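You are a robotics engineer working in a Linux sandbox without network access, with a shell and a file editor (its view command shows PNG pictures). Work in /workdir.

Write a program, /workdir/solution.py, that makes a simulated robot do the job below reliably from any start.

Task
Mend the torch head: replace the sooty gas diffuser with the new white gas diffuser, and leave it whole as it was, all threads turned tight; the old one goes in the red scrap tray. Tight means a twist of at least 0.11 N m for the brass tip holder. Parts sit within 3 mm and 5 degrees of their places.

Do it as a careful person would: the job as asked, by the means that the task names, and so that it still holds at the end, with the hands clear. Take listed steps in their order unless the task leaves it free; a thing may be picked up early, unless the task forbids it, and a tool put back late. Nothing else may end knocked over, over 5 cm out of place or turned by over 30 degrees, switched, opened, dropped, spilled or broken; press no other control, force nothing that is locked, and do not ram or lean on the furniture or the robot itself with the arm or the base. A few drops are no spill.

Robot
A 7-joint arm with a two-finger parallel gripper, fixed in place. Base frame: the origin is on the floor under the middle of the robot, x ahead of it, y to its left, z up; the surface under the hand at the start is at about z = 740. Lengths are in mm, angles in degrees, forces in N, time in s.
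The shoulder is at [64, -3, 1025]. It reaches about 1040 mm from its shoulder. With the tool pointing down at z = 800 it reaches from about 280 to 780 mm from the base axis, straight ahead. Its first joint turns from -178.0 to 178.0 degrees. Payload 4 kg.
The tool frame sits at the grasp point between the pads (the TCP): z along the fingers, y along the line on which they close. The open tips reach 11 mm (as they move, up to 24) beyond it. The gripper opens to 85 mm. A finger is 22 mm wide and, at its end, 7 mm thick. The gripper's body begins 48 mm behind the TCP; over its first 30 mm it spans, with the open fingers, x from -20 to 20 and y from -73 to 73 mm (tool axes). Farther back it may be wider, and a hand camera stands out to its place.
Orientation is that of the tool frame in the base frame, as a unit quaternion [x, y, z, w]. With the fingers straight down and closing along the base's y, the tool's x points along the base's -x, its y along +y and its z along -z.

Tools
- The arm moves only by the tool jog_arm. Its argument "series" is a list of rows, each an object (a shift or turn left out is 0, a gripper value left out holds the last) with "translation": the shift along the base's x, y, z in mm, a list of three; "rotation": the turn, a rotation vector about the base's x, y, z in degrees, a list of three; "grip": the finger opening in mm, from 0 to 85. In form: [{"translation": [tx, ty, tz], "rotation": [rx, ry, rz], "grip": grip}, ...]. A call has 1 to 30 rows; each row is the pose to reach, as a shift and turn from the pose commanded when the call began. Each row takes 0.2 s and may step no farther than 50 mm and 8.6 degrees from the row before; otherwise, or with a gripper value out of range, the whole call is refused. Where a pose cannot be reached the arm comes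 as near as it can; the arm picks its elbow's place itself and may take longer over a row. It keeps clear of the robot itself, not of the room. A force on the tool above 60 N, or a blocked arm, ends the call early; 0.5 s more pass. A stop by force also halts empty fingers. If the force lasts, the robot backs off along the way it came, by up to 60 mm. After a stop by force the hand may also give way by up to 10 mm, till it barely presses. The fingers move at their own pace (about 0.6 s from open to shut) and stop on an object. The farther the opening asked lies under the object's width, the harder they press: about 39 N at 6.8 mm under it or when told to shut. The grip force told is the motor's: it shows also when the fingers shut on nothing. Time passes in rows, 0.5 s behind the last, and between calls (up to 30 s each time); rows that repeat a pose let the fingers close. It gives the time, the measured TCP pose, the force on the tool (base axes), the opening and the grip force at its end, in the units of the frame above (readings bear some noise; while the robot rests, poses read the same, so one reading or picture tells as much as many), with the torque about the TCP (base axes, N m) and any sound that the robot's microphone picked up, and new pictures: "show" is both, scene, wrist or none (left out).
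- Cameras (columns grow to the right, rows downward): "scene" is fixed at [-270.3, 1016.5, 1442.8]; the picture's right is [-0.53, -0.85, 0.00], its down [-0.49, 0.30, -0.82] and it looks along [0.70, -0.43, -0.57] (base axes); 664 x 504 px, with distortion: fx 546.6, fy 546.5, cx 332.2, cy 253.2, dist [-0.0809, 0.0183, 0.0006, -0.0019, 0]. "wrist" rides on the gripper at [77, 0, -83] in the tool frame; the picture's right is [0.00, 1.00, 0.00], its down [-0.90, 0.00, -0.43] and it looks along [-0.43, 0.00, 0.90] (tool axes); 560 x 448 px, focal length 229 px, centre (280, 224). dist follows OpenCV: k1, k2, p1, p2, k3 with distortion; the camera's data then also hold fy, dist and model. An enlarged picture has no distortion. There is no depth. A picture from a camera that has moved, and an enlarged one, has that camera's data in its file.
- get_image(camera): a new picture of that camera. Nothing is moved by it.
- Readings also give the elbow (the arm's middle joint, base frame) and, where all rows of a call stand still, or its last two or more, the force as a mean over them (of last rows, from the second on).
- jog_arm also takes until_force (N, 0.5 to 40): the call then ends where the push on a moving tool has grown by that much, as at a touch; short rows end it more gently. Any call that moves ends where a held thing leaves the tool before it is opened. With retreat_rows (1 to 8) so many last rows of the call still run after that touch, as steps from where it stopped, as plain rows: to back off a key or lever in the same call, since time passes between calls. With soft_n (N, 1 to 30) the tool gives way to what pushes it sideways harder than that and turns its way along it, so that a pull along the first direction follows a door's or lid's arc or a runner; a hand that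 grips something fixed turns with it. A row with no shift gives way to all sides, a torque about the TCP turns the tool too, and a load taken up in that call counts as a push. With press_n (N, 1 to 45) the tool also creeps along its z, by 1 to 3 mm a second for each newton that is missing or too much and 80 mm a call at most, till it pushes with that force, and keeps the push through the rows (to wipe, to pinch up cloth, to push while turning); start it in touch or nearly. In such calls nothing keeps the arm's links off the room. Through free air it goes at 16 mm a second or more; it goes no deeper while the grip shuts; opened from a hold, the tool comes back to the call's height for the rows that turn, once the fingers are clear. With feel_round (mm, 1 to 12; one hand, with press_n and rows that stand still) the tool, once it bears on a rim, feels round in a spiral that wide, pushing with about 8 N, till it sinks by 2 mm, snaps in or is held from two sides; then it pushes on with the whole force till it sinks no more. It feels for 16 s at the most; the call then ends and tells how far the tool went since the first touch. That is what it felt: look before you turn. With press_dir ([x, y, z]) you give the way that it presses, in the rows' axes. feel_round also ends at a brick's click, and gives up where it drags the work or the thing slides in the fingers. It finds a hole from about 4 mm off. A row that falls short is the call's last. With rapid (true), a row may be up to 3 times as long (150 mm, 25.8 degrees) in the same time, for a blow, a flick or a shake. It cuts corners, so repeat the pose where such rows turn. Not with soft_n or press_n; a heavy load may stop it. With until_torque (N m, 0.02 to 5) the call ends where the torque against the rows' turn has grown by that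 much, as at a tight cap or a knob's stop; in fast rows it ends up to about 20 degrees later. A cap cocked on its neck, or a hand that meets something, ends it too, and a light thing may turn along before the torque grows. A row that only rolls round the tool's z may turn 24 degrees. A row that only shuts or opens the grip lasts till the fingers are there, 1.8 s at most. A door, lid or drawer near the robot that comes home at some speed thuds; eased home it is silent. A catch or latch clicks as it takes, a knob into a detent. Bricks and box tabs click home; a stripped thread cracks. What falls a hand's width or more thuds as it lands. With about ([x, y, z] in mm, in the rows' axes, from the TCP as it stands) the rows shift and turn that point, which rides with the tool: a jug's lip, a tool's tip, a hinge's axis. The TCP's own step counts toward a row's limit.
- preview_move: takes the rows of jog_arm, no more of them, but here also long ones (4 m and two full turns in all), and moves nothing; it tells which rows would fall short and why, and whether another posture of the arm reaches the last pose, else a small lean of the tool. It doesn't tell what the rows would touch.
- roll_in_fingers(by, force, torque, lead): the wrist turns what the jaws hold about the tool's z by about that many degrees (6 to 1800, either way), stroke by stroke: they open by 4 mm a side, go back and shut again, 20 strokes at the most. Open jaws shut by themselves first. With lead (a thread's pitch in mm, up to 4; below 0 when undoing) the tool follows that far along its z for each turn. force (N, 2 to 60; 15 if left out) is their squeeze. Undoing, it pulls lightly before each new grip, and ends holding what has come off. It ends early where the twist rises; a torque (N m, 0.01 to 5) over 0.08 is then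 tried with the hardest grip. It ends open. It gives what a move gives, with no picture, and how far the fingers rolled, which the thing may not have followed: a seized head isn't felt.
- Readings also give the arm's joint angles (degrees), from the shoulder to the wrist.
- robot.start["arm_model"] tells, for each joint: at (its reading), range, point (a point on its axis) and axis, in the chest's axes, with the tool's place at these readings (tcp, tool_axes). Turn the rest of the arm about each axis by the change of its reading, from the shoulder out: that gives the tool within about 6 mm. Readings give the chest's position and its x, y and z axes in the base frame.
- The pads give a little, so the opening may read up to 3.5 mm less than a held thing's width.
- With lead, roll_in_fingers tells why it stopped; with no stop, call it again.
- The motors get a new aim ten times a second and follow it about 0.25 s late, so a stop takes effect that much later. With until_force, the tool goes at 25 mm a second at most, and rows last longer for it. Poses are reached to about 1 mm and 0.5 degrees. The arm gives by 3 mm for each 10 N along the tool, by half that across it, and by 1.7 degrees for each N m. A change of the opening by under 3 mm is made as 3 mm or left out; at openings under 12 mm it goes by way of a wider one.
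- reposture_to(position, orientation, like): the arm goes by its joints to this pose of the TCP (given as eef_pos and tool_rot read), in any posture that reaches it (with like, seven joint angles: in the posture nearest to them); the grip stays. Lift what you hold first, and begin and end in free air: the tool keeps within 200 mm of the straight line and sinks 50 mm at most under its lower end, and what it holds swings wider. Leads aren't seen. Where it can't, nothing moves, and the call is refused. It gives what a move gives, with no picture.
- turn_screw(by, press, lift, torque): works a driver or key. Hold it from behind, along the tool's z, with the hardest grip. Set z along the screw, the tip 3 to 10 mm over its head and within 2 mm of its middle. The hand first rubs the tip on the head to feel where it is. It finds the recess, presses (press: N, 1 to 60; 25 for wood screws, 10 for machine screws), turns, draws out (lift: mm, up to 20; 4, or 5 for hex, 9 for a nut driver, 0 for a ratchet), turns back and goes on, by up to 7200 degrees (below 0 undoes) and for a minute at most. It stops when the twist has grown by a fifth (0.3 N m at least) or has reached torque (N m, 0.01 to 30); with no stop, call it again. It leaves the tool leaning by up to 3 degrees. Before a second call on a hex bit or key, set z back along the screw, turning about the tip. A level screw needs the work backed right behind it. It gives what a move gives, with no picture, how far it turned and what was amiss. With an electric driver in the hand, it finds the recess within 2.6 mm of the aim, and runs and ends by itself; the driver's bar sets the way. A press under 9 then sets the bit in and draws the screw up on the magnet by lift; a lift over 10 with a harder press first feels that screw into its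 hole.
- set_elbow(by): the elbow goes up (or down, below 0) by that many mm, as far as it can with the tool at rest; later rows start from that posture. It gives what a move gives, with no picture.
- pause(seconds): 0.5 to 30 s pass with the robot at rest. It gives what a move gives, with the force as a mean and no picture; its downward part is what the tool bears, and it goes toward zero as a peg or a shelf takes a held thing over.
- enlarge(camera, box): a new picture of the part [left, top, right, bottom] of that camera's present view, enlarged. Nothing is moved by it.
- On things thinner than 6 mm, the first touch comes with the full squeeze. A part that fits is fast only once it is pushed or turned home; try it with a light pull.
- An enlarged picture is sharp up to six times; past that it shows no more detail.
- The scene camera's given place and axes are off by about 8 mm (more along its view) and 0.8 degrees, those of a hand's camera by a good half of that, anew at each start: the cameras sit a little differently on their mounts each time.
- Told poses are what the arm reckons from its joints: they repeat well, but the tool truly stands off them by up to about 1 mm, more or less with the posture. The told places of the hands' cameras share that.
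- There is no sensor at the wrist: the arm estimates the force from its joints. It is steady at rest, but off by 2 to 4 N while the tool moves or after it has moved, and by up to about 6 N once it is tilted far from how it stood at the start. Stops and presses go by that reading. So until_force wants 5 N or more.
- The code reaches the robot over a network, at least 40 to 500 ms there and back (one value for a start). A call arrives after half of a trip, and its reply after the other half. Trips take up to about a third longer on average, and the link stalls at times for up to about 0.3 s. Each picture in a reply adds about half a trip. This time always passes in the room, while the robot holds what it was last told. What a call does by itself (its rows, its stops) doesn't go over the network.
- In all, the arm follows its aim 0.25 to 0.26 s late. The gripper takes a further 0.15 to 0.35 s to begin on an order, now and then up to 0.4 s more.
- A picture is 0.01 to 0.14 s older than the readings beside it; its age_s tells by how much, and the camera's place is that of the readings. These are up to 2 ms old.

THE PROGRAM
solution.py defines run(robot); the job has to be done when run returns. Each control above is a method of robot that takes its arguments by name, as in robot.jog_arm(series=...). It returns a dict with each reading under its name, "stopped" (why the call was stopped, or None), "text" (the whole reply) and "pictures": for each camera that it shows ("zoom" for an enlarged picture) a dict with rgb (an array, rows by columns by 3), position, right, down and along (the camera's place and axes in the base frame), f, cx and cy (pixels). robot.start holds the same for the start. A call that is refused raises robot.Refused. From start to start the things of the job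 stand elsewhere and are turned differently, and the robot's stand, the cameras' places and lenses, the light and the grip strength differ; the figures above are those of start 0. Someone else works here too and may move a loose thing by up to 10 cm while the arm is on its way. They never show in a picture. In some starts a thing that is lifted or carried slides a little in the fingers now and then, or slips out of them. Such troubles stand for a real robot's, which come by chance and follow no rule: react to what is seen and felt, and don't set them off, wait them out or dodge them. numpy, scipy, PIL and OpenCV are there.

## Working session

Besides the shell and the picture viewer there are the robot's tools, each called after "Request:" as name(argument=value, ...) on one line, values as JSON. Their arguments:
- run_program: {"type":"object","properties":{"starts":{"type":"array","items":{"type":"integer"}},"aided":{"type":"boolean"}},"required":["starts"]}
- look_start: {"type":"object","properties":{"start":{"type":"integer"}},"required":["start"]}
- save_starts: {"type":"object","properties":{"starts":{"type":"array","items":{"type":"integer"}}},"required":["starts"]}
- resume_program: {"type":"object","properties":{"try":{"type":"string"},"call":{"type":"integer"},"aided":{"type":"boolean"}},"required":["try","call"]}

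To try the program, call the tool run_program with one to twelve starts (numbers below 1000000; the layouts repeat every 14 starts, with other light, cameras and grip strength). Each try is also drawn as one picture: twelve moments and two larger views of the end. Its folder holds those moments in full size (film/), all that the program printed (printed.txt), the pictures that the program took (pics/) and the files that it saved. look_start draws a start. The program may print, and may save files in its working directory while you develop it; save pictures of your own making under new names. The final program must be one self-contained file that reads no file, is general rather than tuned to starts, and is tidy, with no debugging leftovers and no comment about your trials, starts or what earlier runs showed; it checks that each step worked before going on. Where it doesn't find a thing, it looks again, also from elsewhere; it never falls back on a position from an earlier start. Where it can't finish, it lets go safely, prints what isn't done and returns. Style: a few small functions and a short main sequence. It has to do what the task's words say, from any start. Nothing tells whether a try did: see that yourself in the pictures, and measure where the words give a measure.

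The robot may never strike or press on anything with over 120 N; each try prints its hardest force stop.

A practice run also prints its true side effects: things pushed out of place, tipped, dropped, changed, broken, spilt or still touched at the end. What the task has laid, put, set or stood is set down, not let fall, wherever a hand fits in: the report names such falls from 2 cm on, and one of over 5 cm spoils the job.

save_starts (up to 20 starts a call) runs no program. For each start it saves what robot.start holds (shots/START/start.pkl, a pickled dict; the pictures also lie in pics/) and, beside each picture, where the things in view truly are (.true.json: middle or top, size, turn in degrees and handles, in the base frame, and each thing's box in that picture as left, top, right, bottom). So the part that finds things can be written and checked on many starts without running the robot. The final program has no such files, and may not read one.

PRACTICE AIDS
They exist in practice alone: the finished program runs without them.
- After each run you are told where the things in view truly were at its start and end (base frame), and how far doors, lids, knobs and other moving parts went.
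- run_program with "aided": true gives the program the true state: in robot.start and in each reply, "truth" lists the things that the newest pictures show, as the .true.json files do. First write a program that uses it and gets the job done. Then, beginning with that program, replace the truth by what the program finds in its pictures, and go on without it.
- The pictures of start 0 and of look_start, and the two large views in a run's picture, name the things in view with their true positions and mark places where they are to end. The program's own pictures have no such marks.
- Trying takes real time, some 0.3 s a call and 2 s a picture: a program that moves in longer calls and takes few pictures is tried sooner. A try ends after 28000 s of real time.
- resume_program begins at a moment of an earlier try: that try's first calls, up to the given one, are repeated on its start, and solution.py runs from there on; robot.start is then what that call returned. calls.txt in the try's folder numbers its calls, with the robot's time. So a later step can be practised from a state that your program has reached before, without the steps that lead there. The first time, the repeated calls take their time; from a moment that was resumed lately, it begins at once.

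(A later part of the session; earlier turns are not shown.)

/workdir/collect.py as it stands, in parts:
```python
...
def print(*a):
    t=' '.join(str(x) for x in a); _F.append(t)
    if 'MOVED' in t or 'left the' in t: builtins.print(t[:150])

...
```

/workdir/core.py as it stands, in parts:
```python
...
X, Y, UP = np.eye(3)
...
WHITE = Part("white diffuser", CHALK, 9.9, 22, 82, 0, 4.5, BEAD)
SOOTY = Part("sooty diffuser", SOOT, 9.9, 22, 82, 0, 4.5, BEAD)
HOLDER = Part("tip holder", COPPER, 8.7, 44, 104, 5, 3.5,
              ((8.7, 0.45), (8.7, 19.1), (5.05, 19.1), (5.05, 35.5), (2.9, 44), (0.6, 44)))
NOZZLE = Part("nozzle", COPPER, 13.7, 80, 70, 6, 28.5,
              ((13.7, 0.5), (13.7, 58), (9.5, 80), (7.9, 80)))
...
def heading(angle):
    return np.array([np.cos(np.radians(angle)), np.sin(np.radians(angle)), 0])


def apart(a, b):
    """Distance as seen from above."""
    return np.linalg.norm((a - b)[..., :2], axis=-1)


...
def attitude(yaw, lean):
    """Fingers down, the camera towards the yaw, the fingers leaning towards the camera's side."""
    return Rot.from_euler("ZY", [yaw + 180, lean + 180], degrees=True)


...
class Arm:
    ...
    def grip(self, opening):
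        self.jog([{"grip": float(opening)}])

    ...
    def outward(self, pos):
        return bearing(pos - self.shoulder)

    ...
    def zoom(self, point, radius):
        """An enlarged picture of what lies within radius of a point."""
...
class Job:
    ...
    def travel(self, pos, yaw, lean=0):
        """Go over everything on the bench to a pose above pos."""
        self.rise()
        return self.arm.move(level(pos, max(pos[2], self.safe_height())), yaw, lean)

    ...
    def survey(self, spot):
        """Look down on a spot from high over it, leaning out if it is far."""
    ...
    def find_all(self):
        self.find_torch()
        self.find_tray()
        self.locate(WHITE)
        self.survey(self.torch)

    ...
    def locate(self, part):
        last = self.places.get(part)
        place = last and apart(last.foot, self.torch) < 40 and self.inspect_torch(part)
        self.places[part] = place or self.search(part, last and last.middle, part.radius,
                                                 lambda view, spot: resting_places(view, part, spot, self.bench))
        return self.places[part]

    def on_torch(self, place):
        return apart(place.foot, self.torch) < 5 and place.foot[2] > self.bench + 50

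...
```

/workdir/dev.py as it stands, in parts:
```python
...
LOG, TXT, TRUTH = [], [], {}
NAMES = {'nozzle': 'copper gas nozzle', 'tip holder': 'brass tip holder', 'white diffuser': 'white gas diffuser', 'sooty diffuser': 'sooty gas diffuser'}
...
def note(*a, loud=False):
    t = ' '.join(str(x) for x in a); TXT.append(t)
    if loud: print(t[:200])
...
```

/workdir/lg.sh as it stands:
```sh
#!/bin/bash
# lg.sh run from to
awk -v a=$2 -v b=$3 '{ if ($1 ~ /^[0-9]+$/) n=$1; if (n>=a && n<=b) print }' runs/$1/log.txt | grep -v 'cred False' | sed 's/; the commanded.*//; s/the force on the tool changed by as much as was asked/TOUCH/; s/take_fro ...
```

View /workdir/v/a.png

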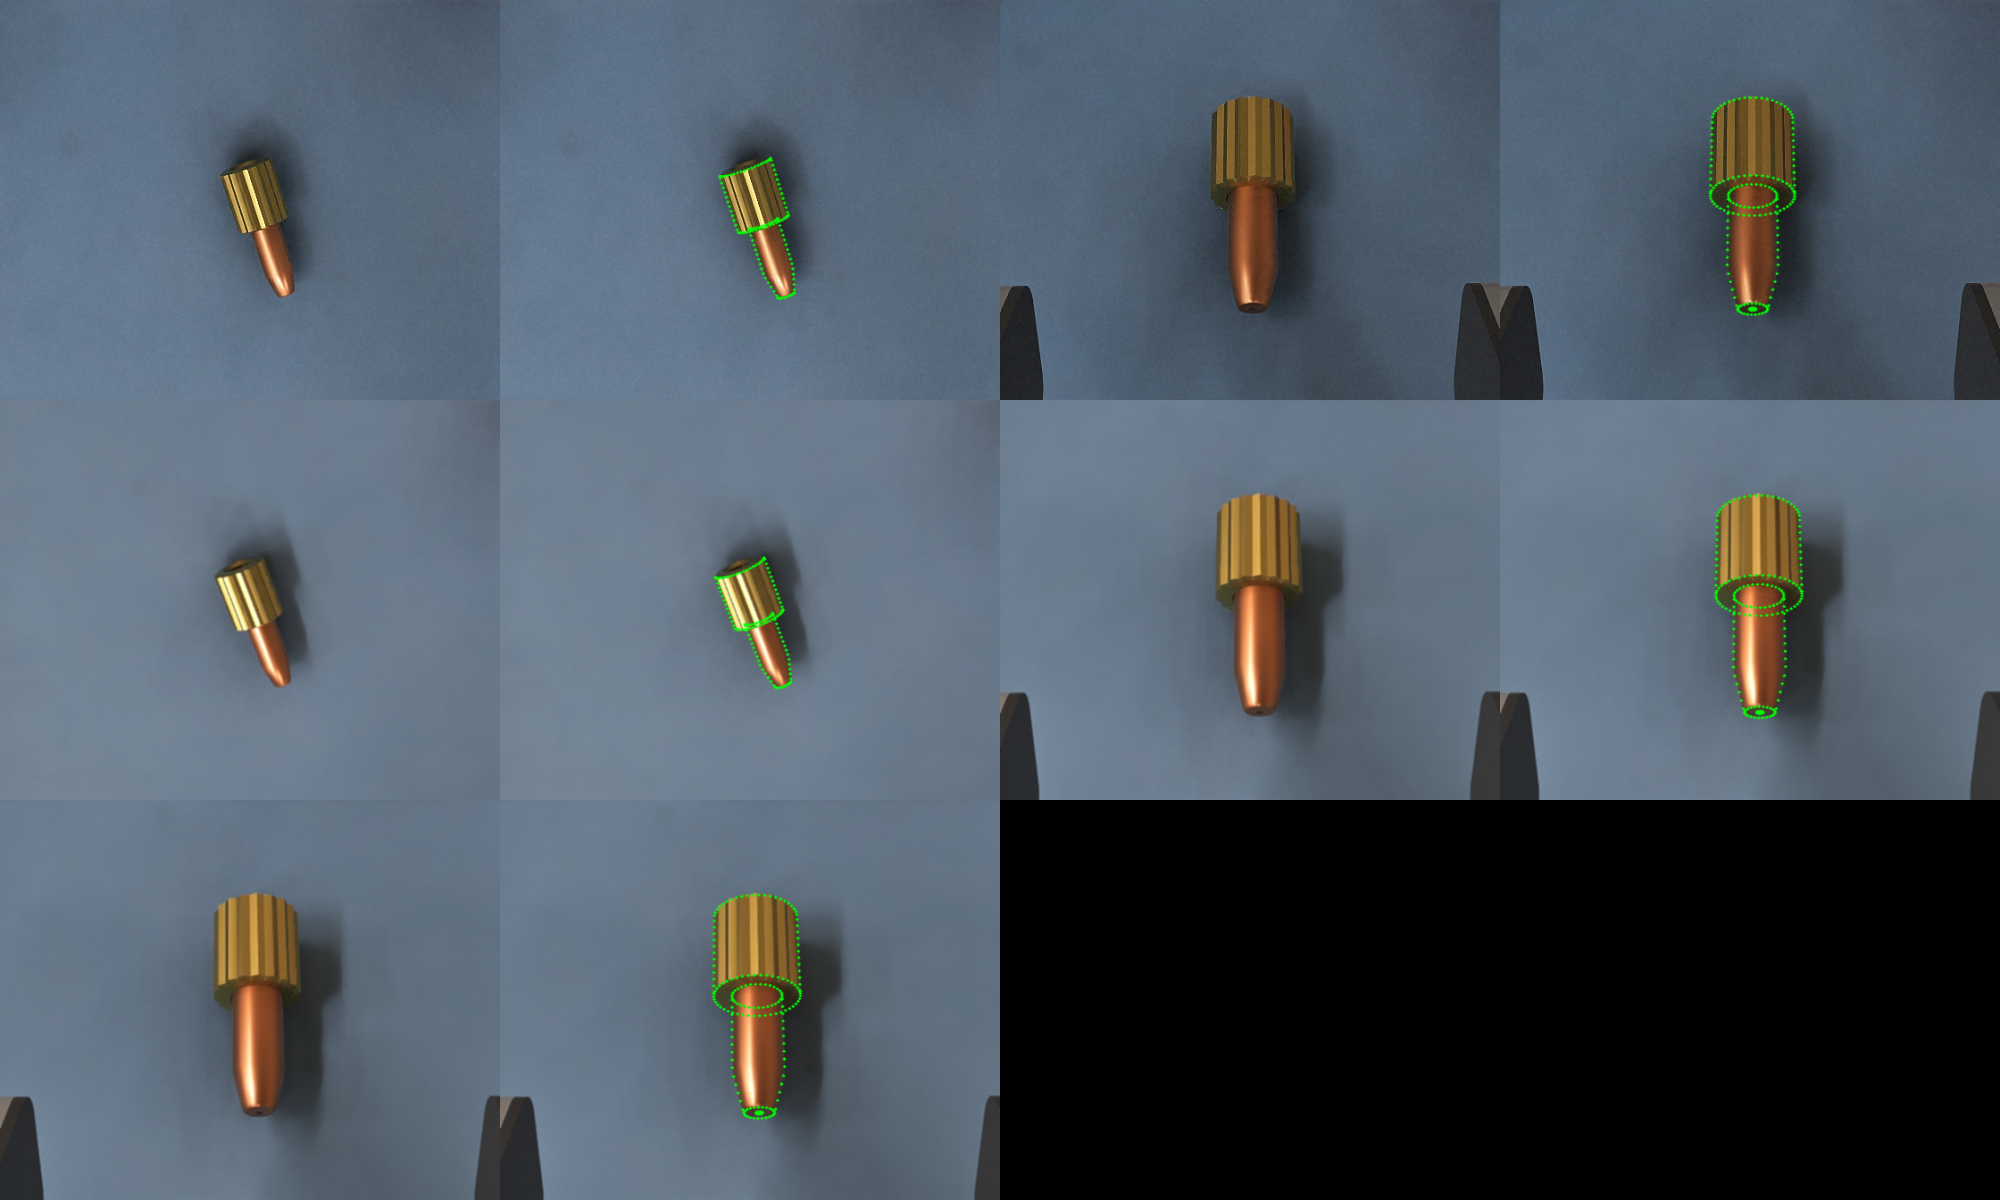

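```bash
cd /workdir && cat runs/021_start13/printed.txt | head -60; ./lg.sh 021_start13 168 256 215
```

```text
  SLIP at call 57 [518.0, 405.3, 945.8] 0.0
  SLIP at call 70 [322.4, 557.4, 922.3] 0.0
  SLIP at call 109 [228.4, 593.0, 922.1] 0.0
  113 white [196 488 756] top 73 [71, -35, 55, 0]
  150 tip h [535 444 750] top -159 [21, 0, 0, 55]
  168 tip h [293 508 750] top 156 [-26, 55, -35, 0]
  SLIP at call 197 [200.7, 537.2, 934.3] 0.0
  201 tip h [198 609 750] top -165 [15, 55, -35, 0]
  SLIP at call 213 [177.9, 540.6, 789.6] 10.1
  218 tip h [141 404 755] top 90 [-94, 55, -35, 0]
  226 tip h [169 428 750] top -171 [10, 0, 0, 55]
  SLIP at call 236 [168.2, 434.8, 839.9] 0.0
  241 tip h [171 431 750] top -173 [7, 0, 0, 55]
  SLIP at call 252 [171.5, 439.5, 900.1] 0.0
  256 tip h [190 416 750] top -131 [51, 55, -35, 0]
The torch head is mended.
calls 317 pics 75 cpu 26 real 890
168 locate/search/zoom enlarge pic 47
     cred True fit 0.47 col 0.77 tip holder [292.6 507.5 749.8] ax [-0.77 -0.64  0.  ] err [0.6 0.5 0.8] tilt 90
  LOCATE 168 tip holder [292.6 507.5 749.7] ax [-0.77 -0.64  0.  ] err [0.6 0.5 0.7] tilt 90
   grasp [287. 503. 766.] [40, 55, -35, 0, 29]
169  497.7  495 tfb/grip 1 [290.2, 497.4, 1041.1] yaw 65 lean -0 F [-0.1, -1.0, -1.6] w 60.1 J [71, 34, 12, 60, -7, 86, 5] 
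170  503.1  498 tfb/travel/move 9 [246.4, 468.5, 897.9] yaw 40 lean 55 F [-2.1, -1.7, 0.0] w 60.1 J [142, 83, 99, 135, -116, 48, 48] 
171  507.7  502 tfb/shift 3 [246.2, 469.0, 803.3] yaw 40 lean 55 F [-1.0, -1.9, 0.3] w 60.1 J [142, 97, 88, 135, -132, 50, 45] 
172 tfb/zoom enlarge pic 48
     cred True fit 0.46 col 0.90 tip holder [292.1 506.8 748.6] ax [-0.77 -0.64  0.  ] err [ 0.1 -0.2 -0.4] tilt 90
173  510.0  504 tfb/grip 1 [246.2, 469.0, 803.6] yaw 40 lean 55 F [-1.0, -1.9, 0.3] w 30.9 J [142, 97, 88, 135, -132, 50, 45] 
174  511.2  505 tfb/move 2 [246.2, 467.9, 803.5] yaw 40 lean 55 F [-0.4, -1.7, -0.4] w 30.9 J [142, 97, 88, 135, -132, 50, 45] 
175  514.6  507 tfb/shift 13 [285.8, 502.2, 765.8] yaw 40 lean 55 F [-2.6, -1.9, -0.5] w 30.9 J [135, 103, 86, 127, -138, 50, 44] 
176  516.1  509 tfb/close_on/grip 1 [286.0, 502.2, 765.6] yaw 40 lean 55 F [-2.6, -1.9, -0.5] w 17.6 J [135, 103, 86, 127, -138, 50, 44] 
177  517.7  510 tfb/close_on/shift 4 [285.8, 502.1, 778.1] yaw 40 lean 55 F [-0.9, -2.0, -2.7] w 17.6 J [134, 101, 87, 128, -136, 50, 45] 
   spot [266. 482. 770.] 40
178  520.0  512 park/travel/rise/shift 7 [286.0, 502.2, 903.2] yaw 40 lean 55 F [-1.1, -0.3, -2.5] w 17.6 J [134, 83, 99, 128, -116, 50, 48] 
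179  524.0  516 park/travel/move 13 [265.3, 482.1, 903.2] yaw 40 lean -35 F [0.9, -0.6, -0.2] w 17.6 J [69, 65, 33, 37, -36, 118, -11] 
180  529.3  522 park/lower/shift 3 [265.8, 481.9, 789.5] yaw 40 lean -35 F [-1.4, 0.3, -0.2] w 17.6 J [69, 72, 31, 43, -36, 106, -8] 
181  532.1  526 park/lower/shift 14 [266.0, 481.3, 769.3] yaw 40 lean -35 F [0.6, 1.5, 0.6] w 17.6 J [69, 74, 30, 43, -36, 104, -7] ['stopped in row 10: TOUCH
182  533.5  527 park/release/grip 1 [265.9, 481.4, 769.3] yaw 40 lean -35 F [0.4, 1.8, 0.1] w 31.3 J [69, 74, 30, 43, -36, 104, -7] 
183  535.7  528 park/release/rise/shift 7 [265.9, 481.8, 898.7] yaw 40 lean -35 F [0.2, -0.5, -1.7] w 31.3 J [68, 65, 29, 37, -33, 116, -12] 
184  537.9  530 search/survey/travel/move 7 [259.3, 467.6, 1040.7] yaw 67 lean -0 F [0.8, -0.4, -1.2] w 31.3 J [87, 30, 36, 71, -17, 84, 14] 
186 locate/search/zoom enlarge pic 50
     cred True fit 0.55 col 0.60 tip holder [253.  470.8 760.6] ax [0. 0. 1.] err [-0.  -0.2 -1.4] tilt 0
  LOCATE 186 tip holder [253.2 471.3 763. ] ax [0. 0. 1.] err [0.2 0.3 1. ] tilt 0
   grasp [253. 471. 768.] [75, 0, 0, 0, 27]
187  541.1  534 tfb/grip 1 [259.4, 467.6, 1040.3] yaw 67 lean -0 F [0.7, -0.6, -1.6] w 60.5 J [87, 30, 36, 71, -17, 84, 14] 
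188  543.0  536 tfb/travel/move 5 [254.2, 471.0, 898.1] yaw 75 lean -0 F [-0.5, -1.8, 0.1] w 60.5 J [86, 37, 31, 87, -21, 62, 24] 
189  546.4  538 tfb/shift 2 [252.6, 471.1, 833.1] yaw 75 lean -0 F [0.0, 0.6, 1.9] w 60.5 J [84, 42, 28, 91, -23, 53, 26] 
190 tfb/zoom enlarge pic 51
     cred True fit 0.53 col 0.62 tip holder [252.6 471.  762.8] ax [0. 0. 1.] err [-0.4 -0.   0.8] tilt 0
191  548.5  540 tfb/grip 1 [252.5, 471.0, 833.1] yaw 75 lean -0 F [0.4, 0.1, 1.9] w 31.3 J [84, 42, 28, 91, -23, 52, 26] 
192  549.7  541 tfb/move 2 [252.4, 471.0, 833.0] yaw 75 lean -0 F [0.5, -0.3, 1.5] w 31.3 J [84, 42, 28, 91, -23, 52, 26] 
193  553.2  544 tfb/shift 13 [253.3, 471.3, 767.8] yaw 75 lean -0 F [-0.6, 0.9, 1.1] w 31.3 J [83, 48, 25, 94, -27, 44, 29] 
194  554.8  545 tfb/close_on/grip 1 [253.1, 471.4, 767.9] yaw 75 lean 0 F [-0.7, 0.7, -0.1] w 17.6 J [83, 48, 25, 94, -27, 44, 29] 
195  556.4  547 tfb/close_on/shift 4 [253.2, 471.8, 780.2] yaw 75 lean 0 F [0.1, 0.2, -2.8] w 17.6 J [84, 47, 26, 94, -26, 46, 28] 
196  558.6  550 feel_on/travel/rise/shift 7 [252.5, 471.3, 901.1] yaw 75 lean 0 F [-0.1, 0.7, -2.3] w 17.6 J [87, 37, 31, 87, -20, 62, 24] 
  DROP tip holder [200.9 537.  934.8]
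197  569.0  559 rise/shift/inject 0 [200.7, 537.2, 934.3] yaw 91 lean 14 F [-2.5, 0.0, -1.4] w 0.0 J [73, 30, 1, 89, -7, 48, 23] 
  SLIP at call 197 [200.7, 537.2, 934.3] 0.0
198  572.8  562 <module> 0 [200.8, 537.3, 934.4] yaw 91 lean 14 F [-2.4, 0.1, -1.5] w 0.0 J [73, 30, 1, 89, -7, 48, 23] 
199  574.5  563 search/survey/travel/move 4 [197.4, 521.9, 1042.2] yaw 75 lean 0 F [-1.0, -0.1, -1.1] w 0.0 J [79, 32, 7, 63, -4, 84, 3] 
201 locate/search/zoom enlarge pic 53
     cred True fit 0.57 col 0.76 tip holder [197.7 609.4 750.4] ax [ 0.04 -1.    0.  ] err [0.7 0.4 1.4] tilt 90
     cred True fit 0.56 col 0.76 tip holder [197.7 609.4 750.3] ax [ 0.04 -1.    0.  ] err [0.7 0.4 1.3] tilt 90
  LOCATE 201 tip holder [197.7 609.4 749.7] ax [ 0.04 -1.    0.  ] err [0.7 0.4 0.7] tilt 90
   grasp [198. 602. 766.] [92, 55, -35, 0, 29]
202  577.9  567 tfb/grip 1 [197.2, 521.9, 1041.9] yaw 75 lean 0 F [-0.8, 0.2, -1.2] w 60.5 J [79, 32, 7, 63, -4, 85, 3] 
203  581.1  569 tfb/travel/move 9 [200.3, 549.0, 897.7] yaw 92 lean 55 F [-1.0, 1.3, -1.2] w 60.5 J [28, 47, -51, 127, -6, -29, 47] 
204  585.6  573 tfb/shift 3 [200.0, 549.9, 803.0] yaw 92 lean 55 F [-1.2, 1.5, 1.0] w 60.5 J [32, 63, -45, 127, 2, -42, 50] 
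205 tfb/zoom enlarge pic 54
     cred True fit 0.46 col 0.80 tip holder [197.5 609.1 748. ] ax [ 0.03 -1.    0.  ] err [ 0.5  0.1 -1. ] tilt 90
206  587.7  575 tfb/grip 1 [200.1, 549.8, 802.8] yaw 92 lean 55 F [-1.1, 1.6, 1.0] w 31.3 J [32, 63, -45, 127, 2, -42, 50] 
207  588.9  575 tfb/move 2 [200.2, 547.8, 804.0] yaw 92 lean 55 F [-1.1, 2.7, -0.3] w 31.3 J [31, 62, -45, 127, 2, -42, 50] 
208  592.5  578 tfb/shift 14 [198.0, 601.0, 765.5] yaw 92 lean 55 F [-1.5, 0.2, 0.2] w 31.3 J [37, 69, -44, 117, 0, -40, 52] 
209  594.0  579 tfb/close_on/grip 1 [197.9, 601.1, 765.3] yaw 92 lean 55 F [-1.5, 0.1, 0.3] w 17.6 J [37, 69, -44, 117, 0, -40, 52] 
210  595.6  580 tfb/close_on/shift 4 [197.8, 601.1, 777.7] yaw 92 lean 55 F [-0.7, 0.3, -2.6] w 17.6 J [37, 67, -44, 118, -1, -40, 52] 
   spot [178. 541. 770.] 120
211  598.0  582 park/travel/rise/shift 7 [197.7, 601.5, 903.4] yaw 92 lean 55 F [-1.6, 0.0, -3.5] w 17.6 J [35, 47, -48, 118, -10, -24, 47] 
212  601.7  586 park/travel/move 14 [177.6, 540.9, 903.4] yaw 120 lean -35 F [0.7, -0.5, 0.7] w 17.6 J [89, 65, 8, 32, 13, 111, 37] 
213  607.2  590 park/lower/shift 3 [177.9, 540.6, 789.6] yaw 120 lean -35 F [2.4, -0.5, 2.9] w 10.1 J [89, 72, 7, 39, 12, 98, 33] 
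  SLIP at call 213 [177.9, 540.6, 789.6] 10.1
214  611.0  593 <module> 0 [177.9, 540.5, 789.4] yaw 120 lean -35 F [2.4, -0.5, 2.9] w 10.1 J [89, 72, 7, 39, 12, 98, 33] 
215  613.0  595 survey/travel/rise/shift 6 [178.0, 540.9, 898.5] yaw 120 lean -35 F [1.1, -1.5, -0.8] w 10.1 J [89, 65, 7, 33, 14, 110, 37] 
216  615.5  597 search/survey/travel/move 8 [175.3, 525.2, 1040.7] yaw 78 lean -0 F [-0.8, 0.7, -2.1] w 10.1 J [82, 32, 10, 64, -5, 85, 4] 
218 locate/search/zoom enlarge pic 56
     cred True fit 0.45 col 0.97 tip holder [144.4 415.8 739.4] ax [ 0.97 -0.22  0.  ] err [ -31.6 -114.2 -272.6] tilt 27
     cred True fit 0.44 col 1.00 tip holder [140.9 404.6 755.8] ax [-0.98  0.2   0.  ] err [ -35.1 -125.4 -256.2] tilt 27
     cred True fit 0.46 col 1.00 tip holder [140.8 404.2 755.3] ax [-0.97  0.24  0.  ] err [ -35.2 -125.8 -256.7] tilt 27
  LOCATE 218 tip holder [140.8 404.2 755.3] ax [-0.97  0.24  0.  ] err [ -35.2 -125.8 -256.7] tilt 27
   grasp [134. 406. 772.] [346, 55, -35, 0, 29]
219  618.8  601 tfb/grip 1 [175.2, 525.3, 1040.4] yaw 78 lean -0 F [-0.8, 0.7, -1.7] w 60.1 J [82, 32, 10, 64, -5, 85, 4] ['heard: thud']
220  625.0  606 tfb/travel/move 15 [81.5, 418.7, 898.1] yaw -14 lean 55 F [-0.2, -2.0, 1.0] w 60.1 J [110, 49, -9, 88, 44, 90, -151] 
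221  629.3  609 tfb/shift 3 [82.5, 418.9, 808.5] yaw -14 lean 55 F [-1.1, -2.5, 2.9] w 60.1 J [111, 58, -7, 88, 45, 82, -157] 
222 tfb/zoom enlarge pic 57
223  632.0  612 survey/travel/rise/shift 5 [82.9, 419.2, 898.3] yaw -14 lean 55 F [-1.1, -2.7, 0.9] w 60.1 J [110, 49, -9, 88, 44, 90, -151] 
224  636.4  616 search/survey/travel/move 15 [137.8, 388.9, 1041.3] yaw 78 lean -0 F [0.0, -0.3, -1.1] w 60.1 J [31, 29, -74, 91, 28, 81, -29] 
226 locate/search/zoom enlarge pic 59
     cred True fit 0.44 col 0.40 tip holder [162.2 440.9 747. ] ax [-1.    0.06  0.  ] err [-5.8 13.9 -2. ] tilt 90
     cred True fit 0.51 col 0.78 tip holder [168.5 427.9 750.5] ax [-0.08 -1.    0.  ] err [0.5 0.9 1.5] tilt 90
  LOCATE 226 tip holder [168.6 427.8 749.7] ax [-0.08 -1.    0.  ] err [0.6 0.8 0.7] tilt 90
   grasp [169. 435. 767.] [86, 0, 0, 55, 26]
227  639.1  620 tfb/grip 1 [137.8, 389.0, 1041.1] yaw 78 lean -0 F [0.0, -0.2, -1.1] w 60.1 J [31, 29, -74, 91, 28, 81, -29] 
228  641.1  621 tfb/travel/move 5 [169.1, 435.6, 897.9] yaw 86 lean 0 F [-0.5, 0.4, -0.2] w 60.1 J [38, 44, -64, 98, 44, 66, -29] 
229  644.5  623 tfb/shift 2 [168.4, 435.6, 832.1] yaw 86 lean 0 F [-0.6, 1.3, 0.0] w 60.1 J [41, 50, -59, 102, 50, 58, -34] 
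230 tfb/zoom enlarge pic 60
     cred True fit 0.54 col 0.83 tip holder [168.1 427.6 749.6] ax [-0.07 -1.    0.  ] err [0.1 0.6 0.6] tilt 90
231  646.6  625 tfb/grip 1 [168.4, 435.6, 832.0] yaw 86 lean 0 F [-0.5, 1.3, 0.0] w 31.3 J [41, 50, -59, 102, 50, 58, -34] 
232  647.8  626 tfb/move 2 [169.6, 435.4, 832.1] yaw 86 lean 0 F [-1.1, 1.2, -0.1] w 31.3 J [41, 50, -59, 102, 50, 58, -34] 
233  651.5  628 tfb/shift 14 [168.6, 435.1, 767.0] yaw 86 lean 0 F [0.4, -0.1, 0.4] w 31.3 J [44, 55, -53, 105, 57, 51, -39] 
234  653.0  629 tfb/close_on/grip 1 [168.1, 435.0, 767.1] yaw 86 lean -0 F [0.9, 0.1, 0.4] w 17.2 J [44, 55, -52, 104, 57, 51, -39] 
235  654.6  631 tfb/close_on/shift 4 [167.9, 434.4, 778.7] yaw 86 lean -0 F [-0.2, 0.1, -2.6] w 17.2 J [44, 54, -54, 104, 55, 52, -38] 
   spot [168. 434. 767.] 120
236  656.1  633 park/travel/rise/shift 7 [168.2, 434.8, 839.9] yaw 86 lean 0 F [0.9, 2.1, -1.2] w 0.0 J [41, 49, -59, 102, 49, 60, -34] ['stopped in row 4: the held thing left the tool
  SLIP at call 236 [168.2, 434.8, 839.9] 0.0
237  660.0  636 <module> 0 [168.3, 434.9, 839.5] yaw 86 lean -0 F [0.5, 1.8, -0.9] w 0.0 J [41, 49, -59, 102, 49, 60, -33] 
238  661.4  637 survey/travel/rise/shift 3 [168.3, 435.3, 898.3] yaw 86 lean 0 F [1.0, -1.1, -2.5] w 0.0 J [39, 44, -63, 98, 43, 66, -29] 
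239  663.2  638 search/survey/travel/move 5 [164.6, 419.9, 1040.9] yaw 76 lean 0 F [-0.8, 0.4, -1.3] w 0.0 J [34, 33, -70, 85, 31, 84, -29] 
241 locate/search/zoom enlarge pic 62
     cred True fit 0.48 col 0.76 tip holder [170.5 431.1 748.9] ax [-0.13 -0.99  0.  ] err [ 0.5  0.1 -0.1] tilt 90
  LOCATE 241 tip holder [170.6 431.3 749.7] ax [-0.13 -0.99  0.  ] err [0.6 0.3 0.7] tilt 90
   grasp [172. 439. 767.] [83, 0, 0, 55, 26]
242  666.5  642 tfb/grip 1 [164.6, 419.9, 1040.5] yaw 76 lean -0 F [-1.0, 0.6, -1.3] w 60.1 J [34, 33, -70, 85, 31, 84, -29] 
243  668.3  642 tfb/travel/move 5 [171.0, 438.3, 898.3] yaw 82 lean 0 F [-0.8, 0.3, -0.2] w 60.1 J [39, 44, -62, 97, 42, 66, -31] 
244  671.7  644 tfb/shift 2 [171.4, 438.4, 831.9] yaw 82 lean 0 F [-1.5, 1.5, 1.6] w 60.1 J [41, 49, -57, 101, 49, 58, -36] 
245 tfb/zoom enlarge pic 63
     cred True fit 0.50 col 0.83 tip holder [170.1 431.  749.5] ax [-0.11 -0.99  0.  ] err [ 0.1 -0.   0.5] tilt 90
246  674.0  646 tfb/grip 1 [171.6, 438.3, 832.1] yaw 82 lean 0 F [-1.4, 1.5, 1.7] w 31.9 J [41, 49, -57, 101, 49, 58, -36] 
247  675.2  647 tfb/move 2 [171.5, 438.5, 832.1] yaw 82 lean -0 F [-1.1, 0.8, 1.2] w 31.9 J [42, 49, -57, 101, 48, 58, -35] 
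248  678.8  649 tfb/shift 14 [170.4, 439.5, 766.7] yaw 82 lean -0 F [0.0, -0.5, 1.0] w 31.9 J [45, 55, -52, 103, 55, 51, -40] 
249  680.2  650 tfb/close_on/grip 1 [170.4, 439.4, 766.8] yaw 82 lean -0 F [-0.1, -0.5, 1.2] w 17.2 J [45, 55, -52, 103, 55, 51, -40] 
250  681.9  653 tfb/close_on/shift 4 [171.2, 439.2, 779.2] yaw 82 lean -0 F [-0.3, 1.1, -1.8] w 17.2 J [44, 54, -52, 103, 54, 52, -39] 
   spot [171. 439. 767.] 120
251  684.2  656 park/travel/rise/shift 7 [170.6, 438.7, 899.5] yaw 82 lean -0 F [-1.3, 0.2, -1.2] w 17.2 J [39, 44, -62, 96, 42, 66, -30] 
252  686.4  658 park/travel/move 6 [171.5, 439.5, 900.1] yaw 120 lean -0 F [0.3, 0.4, 0.5] w 0.0 J [36, 50, -72, 96, 49, 72, 1] ['heard: thud', 'stopped in row 6: the held thing left the tool
  SLIP at call 252 [171.5, 439.5, 900.1] 0.0
253  690.2  661 <module> 0 [171.5, 439.5, 900.1] yaw 120 lean -0 F [0.3, 0.4, 0.5] w 0.0 J [36, 50, -72, 96, 49, 72, 1] 
254  692.4  662 search/survey/travel/move 7 [167.7, 424.6, 1041.7] yaw 76 lean 0 F [-0.2, 0.1, -0.8] w 0.0 J [35, 33, -68, 84, 30, 84, -28] 
256 locate/search/zoom enlarge pic 65
     cred True fit 0.50 col 0.88 tip holder [190.  416.4 751. ] ax [ 0.55 -0.84  0.  ] err [1.  1.4 2. ] tilt 90
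     cred True fit 0.50 col 0.89 tip holder [189.9 416.4 750.8] ax [ 0.56 -0.83  0.  ] err [0.9 1.4 1.8] tilt 90
  LOCATE 256 tip holder [190.  416.2 749.7] ax [ 0.55 -0.84  0.  ] err [1.  1.2 0.7] tilt 90
   grasp [194. 410. 766.] [123, 55, -35, 0, 29]
```

```bash
cd /workdir && ./lg.sh 021_start7 34 46 260; ./lg.sh 021_start13 300 316 240
```

```text
 34   50.2   46 tft/grip 1 [396.3, 502.4, 934.6] yaw 56 lean 0 F [-0.5, -0.2, 1.1] w 41.6 J [43, 49, -31, 58, 24, 78, -13] 
 35   53.8   49 tft/shift 2 [396.4, 501.9, 862.5] yaw 56 lean 0 F [-1.0, 0.8, 2.2] w 41.6 J [42, 53, -31, 64, 26, 69, -16] 
 36   55.6   51 tft/close_on/grip 1 [396.2, 502.1, 863.0] yaw 56 lean 0 F [-1.7, 1.0, 2.1] w 26.8 J [42, 53, -31, 64, 26, 69, -16] 
 37   57.2   54 tft/close_on/shift 4 [396.0, 502.0, 874.5] yaw 56 lean 0 F [0.6, 0.7, 0.4] w 26.8 J [42, 52, -31, 64, 26, 70, -15] ['heard: pop']
   spot [456. 382. 793.] 40
 38   59.0   56 park/travel/rise/shift 5 [395.1, 502.6, 961.5] yaw 56 lean 0 F [-0.8, 0.5, -0.4] w 26.8 J [43, 48, -32, 55, 23, 82, -13] 
 39   60.9   59 park/travel/move 5 [456.5, 381.4, 961.2] yaw 40 lean -0 F [0.0, 0.9, -0.4] w 26.8 J [28, 40, -31, 70, 20, 76, -18] 
 40   67.2   66 park/lower/shift 4 [456.8, 381.4, 833.6] yaw 40 lean -0 F [-1.2, 0.1, 0.7] w 22.1 J [29, 48, -28, 80, 24, 58, -22] ['stopped in row 4: TOUCH
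  SLIP at call 40 [456.8, 381.4, 833.6] 22.1
 41   71.0   69 <module> 0 [456.9, 381.5, 833.6] yaw 40 lean -0 F [-1.0, 0.2, 0.3] w 22.1 J [29, 48, -28, 80, 24, 58, -22] 
 42   72.7   71 survey/travel/rise/shift 5 [457.1, 381.3, 933.4] yaw 40 lean -0 F [-0.4, 1.0, -1.8] w 22.1 J [28, 42, -30, 72, 20, 72, -18] 
 43   74.2   73 search/survey/travel/move 4 [445.5, 371.5, 1041.2] yaw 44 lean 0 F [0.9, 0.3, -1.4] w 22.1 J [28, 35, -32, 63, 18, 86, -12] 
 45 locate/search/zoom enlarge pic 21
 46 locate/search/zoom enlarge pic 22
300  902.5  865 tfb/travel/move 4 [490.9, 347.6, 932.3] yaw 45 lean -0 F [-0.8, 1.2, 0.7] w 60.1 J [33, 39, -11, 72, 8, 69, 1] 
301  906.3  867 tfb/shift 2 [491.8, 348.7, 858.3] yaw 45 lean -0 F [-0.1, 0.8, 2.0] w 60.1 J [33, 44, -11, 78, 9, 59, 0] 
302 tfb/zoom enlarge pic 73
     cred True fit 0.67 col 0.62 nozzle [490.6 347.6 779.6] ax [0. 0. 1.] err [-0.4 -0.4 -0.4] tilt 0
303  908.3  868 tfb/grip 1 [491.9, 348.7, 858.4] yaw 46 lean -0 F [-0.1, 0.9, 1.8] w 41.2 J [33, 44, -11, 78, 9, 59, 0] 
304  909.5  869 tfb/move 2 [491.3, 348.7, 857.8] yaw 45 lean -0 F [0.2, 1.4, 1.8] w 41.2 J [33, 44, -10, 78, 8, 59, -1] 
305  913.0  870 tfb/shift 13 [491.1, 347.7, 792.8] yaw 45 lean -0 F [0.4, -0.7, 0.3] w 41.2 J [33, 49, -10, 82, 10, 50, -1] 
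306  914.4  871 tfb/close_on/grip 1 [491.1, 347.7, 793.1] yaw 45 lean -0 F [0.6, -1.0, 0.4] w 26.9 J [33, 49, -10, 82, 10, 50, -1] 
307  916.0  872 tfb/close_on/shift 4 [491.0, 347.9, 805.2] yaw 45 lean -0 F [0.3, -0.1, -3.1] w 26.9 J [33, 48, -10, 81, 9, 52, -1] 
308  919.1  875 feel_on/travel/rise/shift 8 [491.5, 347.5, 960.0] yaw 45 lean -0 F [0.3, -0.7, -2.2] w 26.9 J [33, 38, -11, 70, 7, 74, 1] 
309  921.1  876 feel_on/travel/move 5 [430.8, 467.1, 960.1] yaw 52 lean 0 F [0.2, -0.1, -0.9] w 26.9 J [46, 44, -12, 58, 9, 79, -5] 
310  926.8  881 push_on/feel_on/shift 27 [431.6, 466.9, 870.2] yaw 51 lean 0 F [1.1, 1.2, -2.5] w 26.9 J [46, 48, -12, 67, 10, 66, -6] ['stopped in row 25: TOUCH
   feel_on True
311  930.2  884 push_on/shift 18 [431.6, 466.8, 863.1] yaw 52 lean 0 F [0.0, -0.9, 2.1] w 26.9 J [46, 48, -12, 68, 10, 65, -6] ['heard: snap', 'stopped in row 13: TOUCH
312  931.5  886 push_on/move 2 [432.0, 467.1, 863.3] yaw 51 lean -0 F [0.8, -0.1, 1.5] w 26.9 J [46, 49, -12, 66, 10, 66, -6] 
313  932.7  886 push_on/release/grip 1 [431.6, 466.9, 863.0] yaw 51 lean -0 F [0.1, 0.2, 0.9] w 41.2 J [46, 49, -12, 67, 10, 66, -6] 
314  934.3  887 push_on/release/rise/shift 4 [431.3, 467.2, 932.0] yaw 51 lean -0 F [0.7, 1.0, -1.4] w 41.2 J [46, 45, -12, 61, 9, 75, -5] 
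315  935.5  888 locate/inspect_torch/travel/move 2 [431.1, 467.1, 932.2] yaw 51 lean -0 F [0.7, 1.0, -1.2] w 41.2 J [46, 45, -12, 61, 9, 75, -5] 
316 locate/inspect_torch/zoom enlarge pic 74
     cred True fit 0.73 col 0.65 nozzle [431.6 467.3 850.1] ax [0.   0.01 1.  ] err [-0.4  0.3  0.1] tilt 1
  LOCATE 316 nozzle [431.6 467.3 850.1] ax [0.   0.01 1.  ] err [-0.4  0.3  0.1] tilt 1
```

```bash
cd /workdir && cp core.py core_v1.py && cat > collect2.py <<'E'

# ---- data: drop each part near the torch and picture it
def main(robot):
    job = Job(robot); job.find_all(); arm = job.arm
    rng = np.random.default_rng(int(abs(np.sum(robot.start['pictures']['scene']['position'])) * 100) + SEED)
    for part in (NOZZLE, HOLDER, SOOTY, WHITE):
        try:
            place = job.locate(part)
            if not (job.take_from_torch if job.on_torch(place) else job.take_from_bench)(place): continue
            job.travel(job.torch + heading(rng.uniform(0, 360)) * rng.uniform(5, 38), arm.outward(job.torch))
            arm.held = None; arm.grip(50)
        except Slipped: pass
        robot.pause(seconds=3)
        view = job.survey(job.torch)
        t = TRUTH[NAMES[part.name]]; c = np.array(t['centre'])
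        print(part.name, (c - job.torch).round(), t['tilt'], 'pic', len(LOG), 'neck')
        note('SAMPLE', part.name, len(LOG), job.torch)
        if apart(c, job.torch) > 250 or c[2] < 700: continue
        arm.zoom(c, part.length / 2 + 25)
        for turn, lean in ((rng.uniform(-100, 100), 0), (rng.uniform(-100, 100), 25)):
            yaw = arm.outward(c) + turn
            job.travel(c - attitude(yaw, lean).apply(130 * UP), yaw, lean)
            arm.zoom(c, part.length / 2 + 20)
E
(cat core.py dev.py collect2.py; echo "SEED=1; LOUD=False") > solution.py
```

```text
(no output)
```

Request:
run_program(starts=[14,15,16,17,18,19,20,21,22,23,24,25], aided=true)

```text
start 14: the program ran to its end; ended at 344 s after 119 calls; force stops 0; side effects: svc sooty was dropped, not set down; picture: runs/022_start14/film.png
truly, at the start (base frame, mm): white gas diffuser middle [317.0, 655.0, 751.0], turned 110.0 degrees; copper gas nozzle middle [431.0, 467.0, 850.0], turned 45.0 degrees; red scrap tray top [665.0, 233.0, 743.0], turned -45.0 degrees
truly, at the end (base frame, mm): white gas diffuser middle [339.0, 377.0, 750.0], turned -28.0 degrees; brass tip holder middle [306.0, 451.0, 749.0], turned 76.0 degrees; copper gas nozzle middle [528.0, 412.0, 754.0], turned 134.0 degrees; sooty gas diffuser middle [406.0, 517.0, 750.0], turned -91.0 degrees; red scrap tray top [665.0, 233.0, 743.0], turned -45.0 degrees; peg block middle [233.0, 665.0, 753.0], turned 135.0 degrees; red scrap tray middle [665.0, 233.0, 752.0], turned -45.0 degrees
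nozzle [ 96. -54.  13.] 90 pic 27 neck
tip holder [-126.  -15.    8.] 90 pic 32 neck
sooty diffuser [-26.  51.   9.] 90 pic 37 neck
white diffuser [-93. -89.   9.] 90 pic 44 neck
calls 119 pics 47 cpu 10 real 306

start 15: the program ran to its end; ended at 203 s after 140 calls; force stops 0; side effects: none; picture: runs/022_start15/film.png
truly, at the start (base frame, mm): white gas diffuser middle [366.0, 445.0, 751.0], turned -120.0 degrees; copper gas nozzle middle [431.0, 467.0, 850.0], turned 45.0 degrees; red scrap tray top [665.0, 233.0, 743.0], turned -45.0 degrees
truly, at the end (base frame, mm): white gas diffuser middle [330.0, 645.0, 750.0], turned -148.0 degrees; copper gas nozzle middle [433.0, 465.0, 856.0], turned 37.0 degrees; red scrap tray top [665.0, 233.0, 743.0], turned -45.0 degrees; peg block middle [233.0, 665.0, 753.0], turned 135.0 degrees; leaflet middle [473.0, 969.0, 873.0], turned -41.0 degrees
nozzle [ -3.   2. 119.] 3 pic 33 neck
white diffuser [-102.  179.    9.] 90 pic 75 neck
calls 140 pics 78 cpu 31 real 220

start 16: the program ran to its end; ended at 296 s after 101 calls; force stops 0; side effects: none; picture: runs/022_start16/film.png
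truly, at the start (base frame, mm): white gas diffuser middle [628.0, 78.0, 751.0], turned 138.0 degrees; copper gas nozzle middle [535.0, -125.0, 850.0], turned 0.0 degrees; red scrap tray top [535.0, -455.0, 743.0], turned -90.0 degrees; peg block middle [535.0, 155.0, 753.0], turned 90.0 degrees
truly, at the end (base frame, mm): white gas diffuser middle [516.0, -143.0, 759.0], turned 113.0 degrees; brass tip holder middle [494.0, -46.0, 749.0], turned -154.0 degrees; copper gas nozzle middle [899.0, -596.0, 753.0], turned -48.0 degrees; red scrap tray top [535.0, -455.0, 743.0], turned -90.0 degrees; peg block middle [535.0, 155.0, 753.0], turned 90.0 degrees; red scrap tray middle [535.0, -455.0, 752.0], turned -90.0 degrees
nozzle [ 363. -470.   12.] 90 pic 21 neck
tip holder [-42.  80.   8.] 90 pic 23 neck
sooty diffuser [182. 299.   9.] 90 pic 28 neck
white diffuser [-20. -17.  18.] 0 pic 32 neck
calls 101 pics 35 cpu 7 real 241

start 17: the program ran to its end; ended at 299 s after 117 calls; force stops 0; side effects: svc sooty was dropped, not set down; picture: runs/022_start17/film.png
truly, at the start (base frame, mm): white gas diffuser middle [504.0, 40.0, 751.0], turned -44.0 degrees; copper gas nozzle middle [585.0, 25.0, 850.0], turned 0.0 degrees; red scrap tray top [585.0, -305.0, 743.0], turned -90.0 degrees; red scrap tray middle [585.0, -305.0, 752.0], turned -90.0 degrees
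truly, at the end (base frame, mm): white gas diffuser middle [459.0, 111.0, 751.0], turned 170.0 degrees; brass tip holder middle [718.0, 57.0, 749.0], turned 138.0 degrees; copper gas nozzle middle [803.0, -78.0, 754.0], turned 65.0 degrees; sooty gas diffuser middle [592.0, 2.0, 759.0], turned -5.0 degrees; red scrap tray top [585.0, -305.0, 743.0], turned -90.0 degrees; peg block middle [585.0, 305.0, 753.0], turned 90.0 degrees
nozzle [ 218. -103.   13.] 90 pic 22 neck
tip holder [133.  32.   8.] 90 pic 27 neck
sooty diffuser [  7. -23.  18.] 0 pic 32 neck
white diffuser [-126.   86.   10.] 0 pic 39 neck
calls 117 pics 42 cpu 7 real 237

start 18: the program ran to its end; ended at 323 s after 105 calls; force stops 0; side effects: svc sooty was dropped, not set down; picture: runs/022_start18/film.png
truly, at the start (base frame, mm): white gas diffuser middle [407.0, 469.0, 751.0], turned 160.0 degrees; copper gas nozzle middle [502.0, 396.0, 850.0], turned 45.0 degrees; red scrap tray top [735.0, 162.0, 743.0], turned -45.0 degrees
truly, at the end (base frame, mm): white gas diffuser middle [710.0, 692.0, 750.0], turned 42.0 degrees; brass tip holder middle [518.0, 347.0, 752.0], turned 7.0 degrees; copper gas nozzle middle [429.0, 423.0, 756.0], turned -145.0 degrees; sooty gas diffuser middle [467.0, 306.0, 750.0], turned -65.0 degrees; red scrap tray top [735.0, 162.0, 743.0], turned -45.0 degrees; peg block middle [304.0, 594.0, 753.0], turned 135.0 degrees; red scrap tray middle [735.0, 162.0, 752.0], turned -45.0 degrees
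nozzle [-74.  28.  15.] 99 pic 21 neck
tip holder [ 15. -48.  11.] 81 pic 26 neck
sooty diffuser [-36. -89.   9.] 90 pic 31 neck
white diffuser [207. 297.   9.] 90 pic 38 neck
calls 105 pics 38 cpu 7 real 284

start 19: the program ran to its end; ended at 300 s after 115 calls; force stops 0; side effects: svc sooty was dropped, not set down; picture: runs/022_start19/film.png
truly, at the start (base frame, mm): white gas diffuser middle [166.0, 713.0, 751.0], turned -148.0 degrees; copper gas nozzle middle [467.0, 502.0, 850.0], turned 45.0 degrees; red scrap tray top [700.0, 269.0, 743.0], turned -45.0 degrees
truly, at the end (base frame, mm): white gas diffuser middle [440.0, 577.0, 750.0], turned -23.0 degrees; brass tip holder middle [409.0, 604.0, 749.0], turned 2.0 degrees; copper gas nozzle middle [433.0, 506.0, 788.0], turned 35.0 degrees; sooty gas diffuser middle [443.0, 694.0, 750.0], turned -38.0 degrees; peg block middle [269.0, 700.0, 753.0], turned 135.0 degrees; leaflet middle [497.0, 946.0, 873.0], turned -49.0 degrees
nozzle [-34.   4.  48.] 0 pic 21 neck
tip holder [-53. 103.   9.] 90 pic 26 neck
sooty diffuser [-24. 193.  10.] 90 pic 31 neck
white diffuser [-27.  76.  10.] 90 pic 38 neck
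calls 115 pics 41 cpu 8 real 298

start 20: the program ran to its end; ended at 305 s after 100 calls; force stops 0; side effects: svc nozzle on the floor; svc diffuser broken; svc sooty was dropped, not set down; picture: runs/022_start20/film.png
truly, at the start (base frame, mm): white gas diffuser middle [369.0, 636.0, 751.0], turned 10.0 degrees; brass tip holder middle [431.0, 467.0, 866.0], turned 45.0 degrees; copper gas nozzle middle [431.0, 467.0, 850.0], turned 45.0 degrees; red scrap tray top [665.0, 233.0, 743.0], turned -45.0 degrees; red scrap tray middle [665.0, 233.0, 752.0], turned -45.0 degrees
truly, at the end (base frame, mm): white gas diffuser middle [-7459.0, 3568.0, -59990.0], turned -145.0 degrees; brass tip holder middle [435.0, 439.0, 770.0], turned 28.0 degrees; sooty gas diffuser middle [326.0, 574.0, 751.0], turned 32.0 degrees; red scrap tray top [665.0, 233.0, 743.0], turned -45.0 degrees; peg block middle [233.0, 665.0, 753.0], turned 135.0 degrees; red scrap tray middle [665.0, 233.0, 752.0], turned -45.0 degrees
nozzle [-271. -138. -727.] 90 pic 21 neck
tip holder [  3. -28.  29.] 0 pic 23 neck
sooty diffuser [-106.  107.   10.] 180 pic 28 neck
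white diffuser [ -7891.   3101. -60731.] 22 pic 35 neck
calls 100 pics 35 cpu 7 real 288

start 21: the program ran to its end; ended at 287 s after 103 calls; force stops 0; side effects: svc sooty was dropped, not set down; picture: runs/022_start21/film.png
truly, at the start (base frame, mm): white gas diffuser middle [234.0, 764.0, 751.0], turned -108.0 degrees; brass tip holder middle [396.0, 502.0, 866.0], turned 45.0 degrees; copper gas nozzle middle [396.0, 502.0, 850.0], turned 45.0 degrees; red scrap tray top [629.0, 269.0, 743.0], turned -45.0 degrees; peg block middle [198.0, 700.0, 753.0], turned 135.0 degrees
truly, at the end (base frame, mm): white gas diffuser middle [184.0, 373.0, 749.0], turned -59.0 degrees; brass tip holder middle [157.0, 353.0, 748.0], turned 122.0 degrees; copper gas nozzle middle [141.0, 445.0, 754.0], turned 93.0 degrees; sooty gas diffuser middle [401.0, 471.0, 759.0], turned 30.0 degrees; red scrap tray top [629.0, 269.0, 743.0], turned -45.0 degrees; peg block middle [198.0, 700.0, 753.0], turned 135.0 degrees; red scrap tray middle [629.0, 269.0, 752.0], turned -45.0 degrees
nozzle [-255.  -57.   13.] 90 pic 23 neck
tip holder [-239. -149.    8.] 90 pic 25 neck
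sooty diffuser [  5. -31.  18.] 0 pic 27 neck
white diffuser [-212. -129.    8.] 90 pic 34 neck
calls 103 pics 37 cpu 8 real 265

start 22: the program ran to its end; ended at 476 s after 116 calls; force stops 0; side effects: none; picture: runs/022_start22/film.png
truly, at the start (base frame, mm): white gas diffuser middle [667.0, 99.0, 751.0], turned 90.0 degrees; copper gas nozzle middle [585.0, -125.0, 850.0], turned 0.0 degrees; red scrap tray top [585.0, -455.0, 743.0], turned -90.0 degrees; peg block middle [585.0, 155.0, 753.0], turned 90.0 degrees
truly, at the end (base frame, mm): white gas diffuser middle [556.0, -131.0, 759.0], turned 55.0 degrees; brass tip holder middle [585.0, -125.0, 871.0], turned 23.0 degrees; copper gas nozzle middle [608.0, -294.0, 754.0], turned -34.0 degrees; sooty gas diffuser middle [585.0, -125.0, 833.0], turned 0.0 degrees; red scrap tray top [585.0, -455.0, 743.0], turned -90.0 degrees; red scrap tray middle [585.0, -455.0, 752.0], turned -90.0 degrees; peg block middle [585.0, 155.0, 753.0], turned 90.0 degrees
nozzle [  23. -170.   13.] 90 pic 21 neck
white diffuser [-29.  -7.  18.] 0 pic 52 neck
calls 116 pics 55 cpu 18 real 352

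start 23: the program ran to its end; ended at 106 s after 85 calls; force stops 0; side effects: none; picture: runs/022_start23/film.png
truly, at the start (base frame, mm): white gas diffuser middle [149.0, 672.0, 751.0], turned -113.0 degrees; copper gas nozzle middle [431.0, 467.0, 850.0], turned 45.0 degrees; red scrap tray top [665.0, 233.0, 743.0], turned -45.0 degrees
truly, at the end (base frame, mm): white gas diffuser middle [149.0, 672.0, 751.0], turned -113.0 degrees; brass tip holder middle [431.0, 467.0, 866.0], turned 45.0 degrees; copper gas nozzle middle [431.0, 467.0, 860.0], turned 51.0 degrees; sooty gas diffuser middle [431.0, 467.0, 833.0], turned 45.0 degrees; red scrap tray top [665.0, 233.0, 743.0], turned -45.0 degrees; peg block middle [233.0, 665.0, 753.0], turned 135.0 degrees; red scrap tray middle [665.0, 233.0, 752.0], turned -45.0 degrees
nozzle [  0.   0. 120.] 1 pic 21 neck
Traceback (most recent call last):
  File "solution.py", line 882, in run
    try: main(Spy(robot))
         ~~~~^^^^^^^^^^^^
  File "solution.py", line 896, in main
    if not (job.take_from_torch if job.on_torch(place) else job.take_from_bench)(place): continue
           ~~~~~~~~~~~~~~~~~~~~~~~~~~~~~~~~~~~~~~~~~~~~~~~~~~~~~~~~~~~~~~~~~~~~~^^^^^^^
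  File "solution.py", line 654, in take_from_bench
    grasp = self.choose_grasp(place)
  File "solution.py", line 857, in w
    out = f(*a, **k); after(out, *a); return out
  File "solution.py", line 606, in choose_grasp
    raise Stuck(f"the {place.part.name} is out of reach")
<run_path>.Stuck: the tip holder is out of reach

calls 85 pics 51 cpu 18 real 123

start 24: the program ran to its end; ended at 287 s after 117 calls; force stops 0; side effects: svc sooty was dropped, not set down; picture: runs/022_start24/film.png
truly, at the start (base frame, mm): white gas diffuser middle [617.0, 343.0, 751.0], turned 101.0 degrees; copper gas nozzle middle [585.0, -75.0, 850.0], turned 0.0 degrees; red scrap tray top [585.0, -405.0, 743.0], turned -90.0 degrees; peg block middle [585.0, 205.0, 753.0], turned 90.0 degrees
truly, at the end (base frame, mm): white gas diffuser middle [563.0, -54.0, 759.0], turned 80.0 degrees; brass tip holder middle [708.0, 1.0, 749.0], turned -68.0 degrees; copper gas nozzle middle [521.0, 105.0, 754.0], turned -46.0 degrees; sooty gas diffuser middle [337.0, -73.0, 750.0], turned -95.0 degrees; red scrap tray top [585.0, -405.0, 743.0], turned -90.0 degrees; peg block middle [585.0, 205.0, 753.0], turned 90.0 degrees; red scrap tray middle [585.0, -405.0, 752.0], turned -90.0 degrees; leaflet middle [892.0, 258.0, 873.0], turned -91.0 degrees
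nozzle [-64. 179.  14.] 90 pic 26 neck
tip holder [123.  75.   9.] 90 pic 31 neck
sooty diffuser [-248.    1.   10.] 90 pic 36 neck
white diffuser [-22.  20.  19.] 0 pic 43 neck
calls 117 pics 46 cpu 10 real 275

start 25: the program ran to its end; ended at 276 s after 107 calls; force stops 0; side effects: svc tip on the floor; svc sooty was dropped, not set down; picture: runs/022_start25/film.png
truly, at the start (base frame, mm): white gas diffuser middle [438.0, -31.0, 751.0], turned -105.0 degrees; copper gas nozzle middle [535.0, -75.0, 850.0], turned 0.0 degrees; red scrap tray top [535.0, -405.0, 743.0], turned -90.0 degrees
truly, at the end (base frame, mm): white gas diffuser middle [712.0, 27.0, 751.0], turned -150.0 degrees; copper gas nozzle middle [510.0, -56.0, 788.0], turned 20.0 degrees; sooty gas diffuser middle [522.0, -107.0, 759.0], turned 20.0 degrees; red scrap tray top [535.0, -405.0, 743.0], turned -90.0 degrees; leaflet middle [788.0, 239.0, 873.0], turned -102.0 degrees; peg block middle [535.0, 205.0, 753.0], turned 90.0 degrees; red scrap tray middle [535.0, -405.0, 752.0], turned -90.0 degrees
nozzle [-25.  19.  47.] 0 pic 21 neck
tip holder [-521. -269. -732.] 90 pic 26 neck
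sooty diffuser [-13. -32.  18.] 0 pic 28 neck
white diffuser [177. 102.  10.] 0 pic 35 neck
calls 107 pics 38 cpu 7 real 240
```

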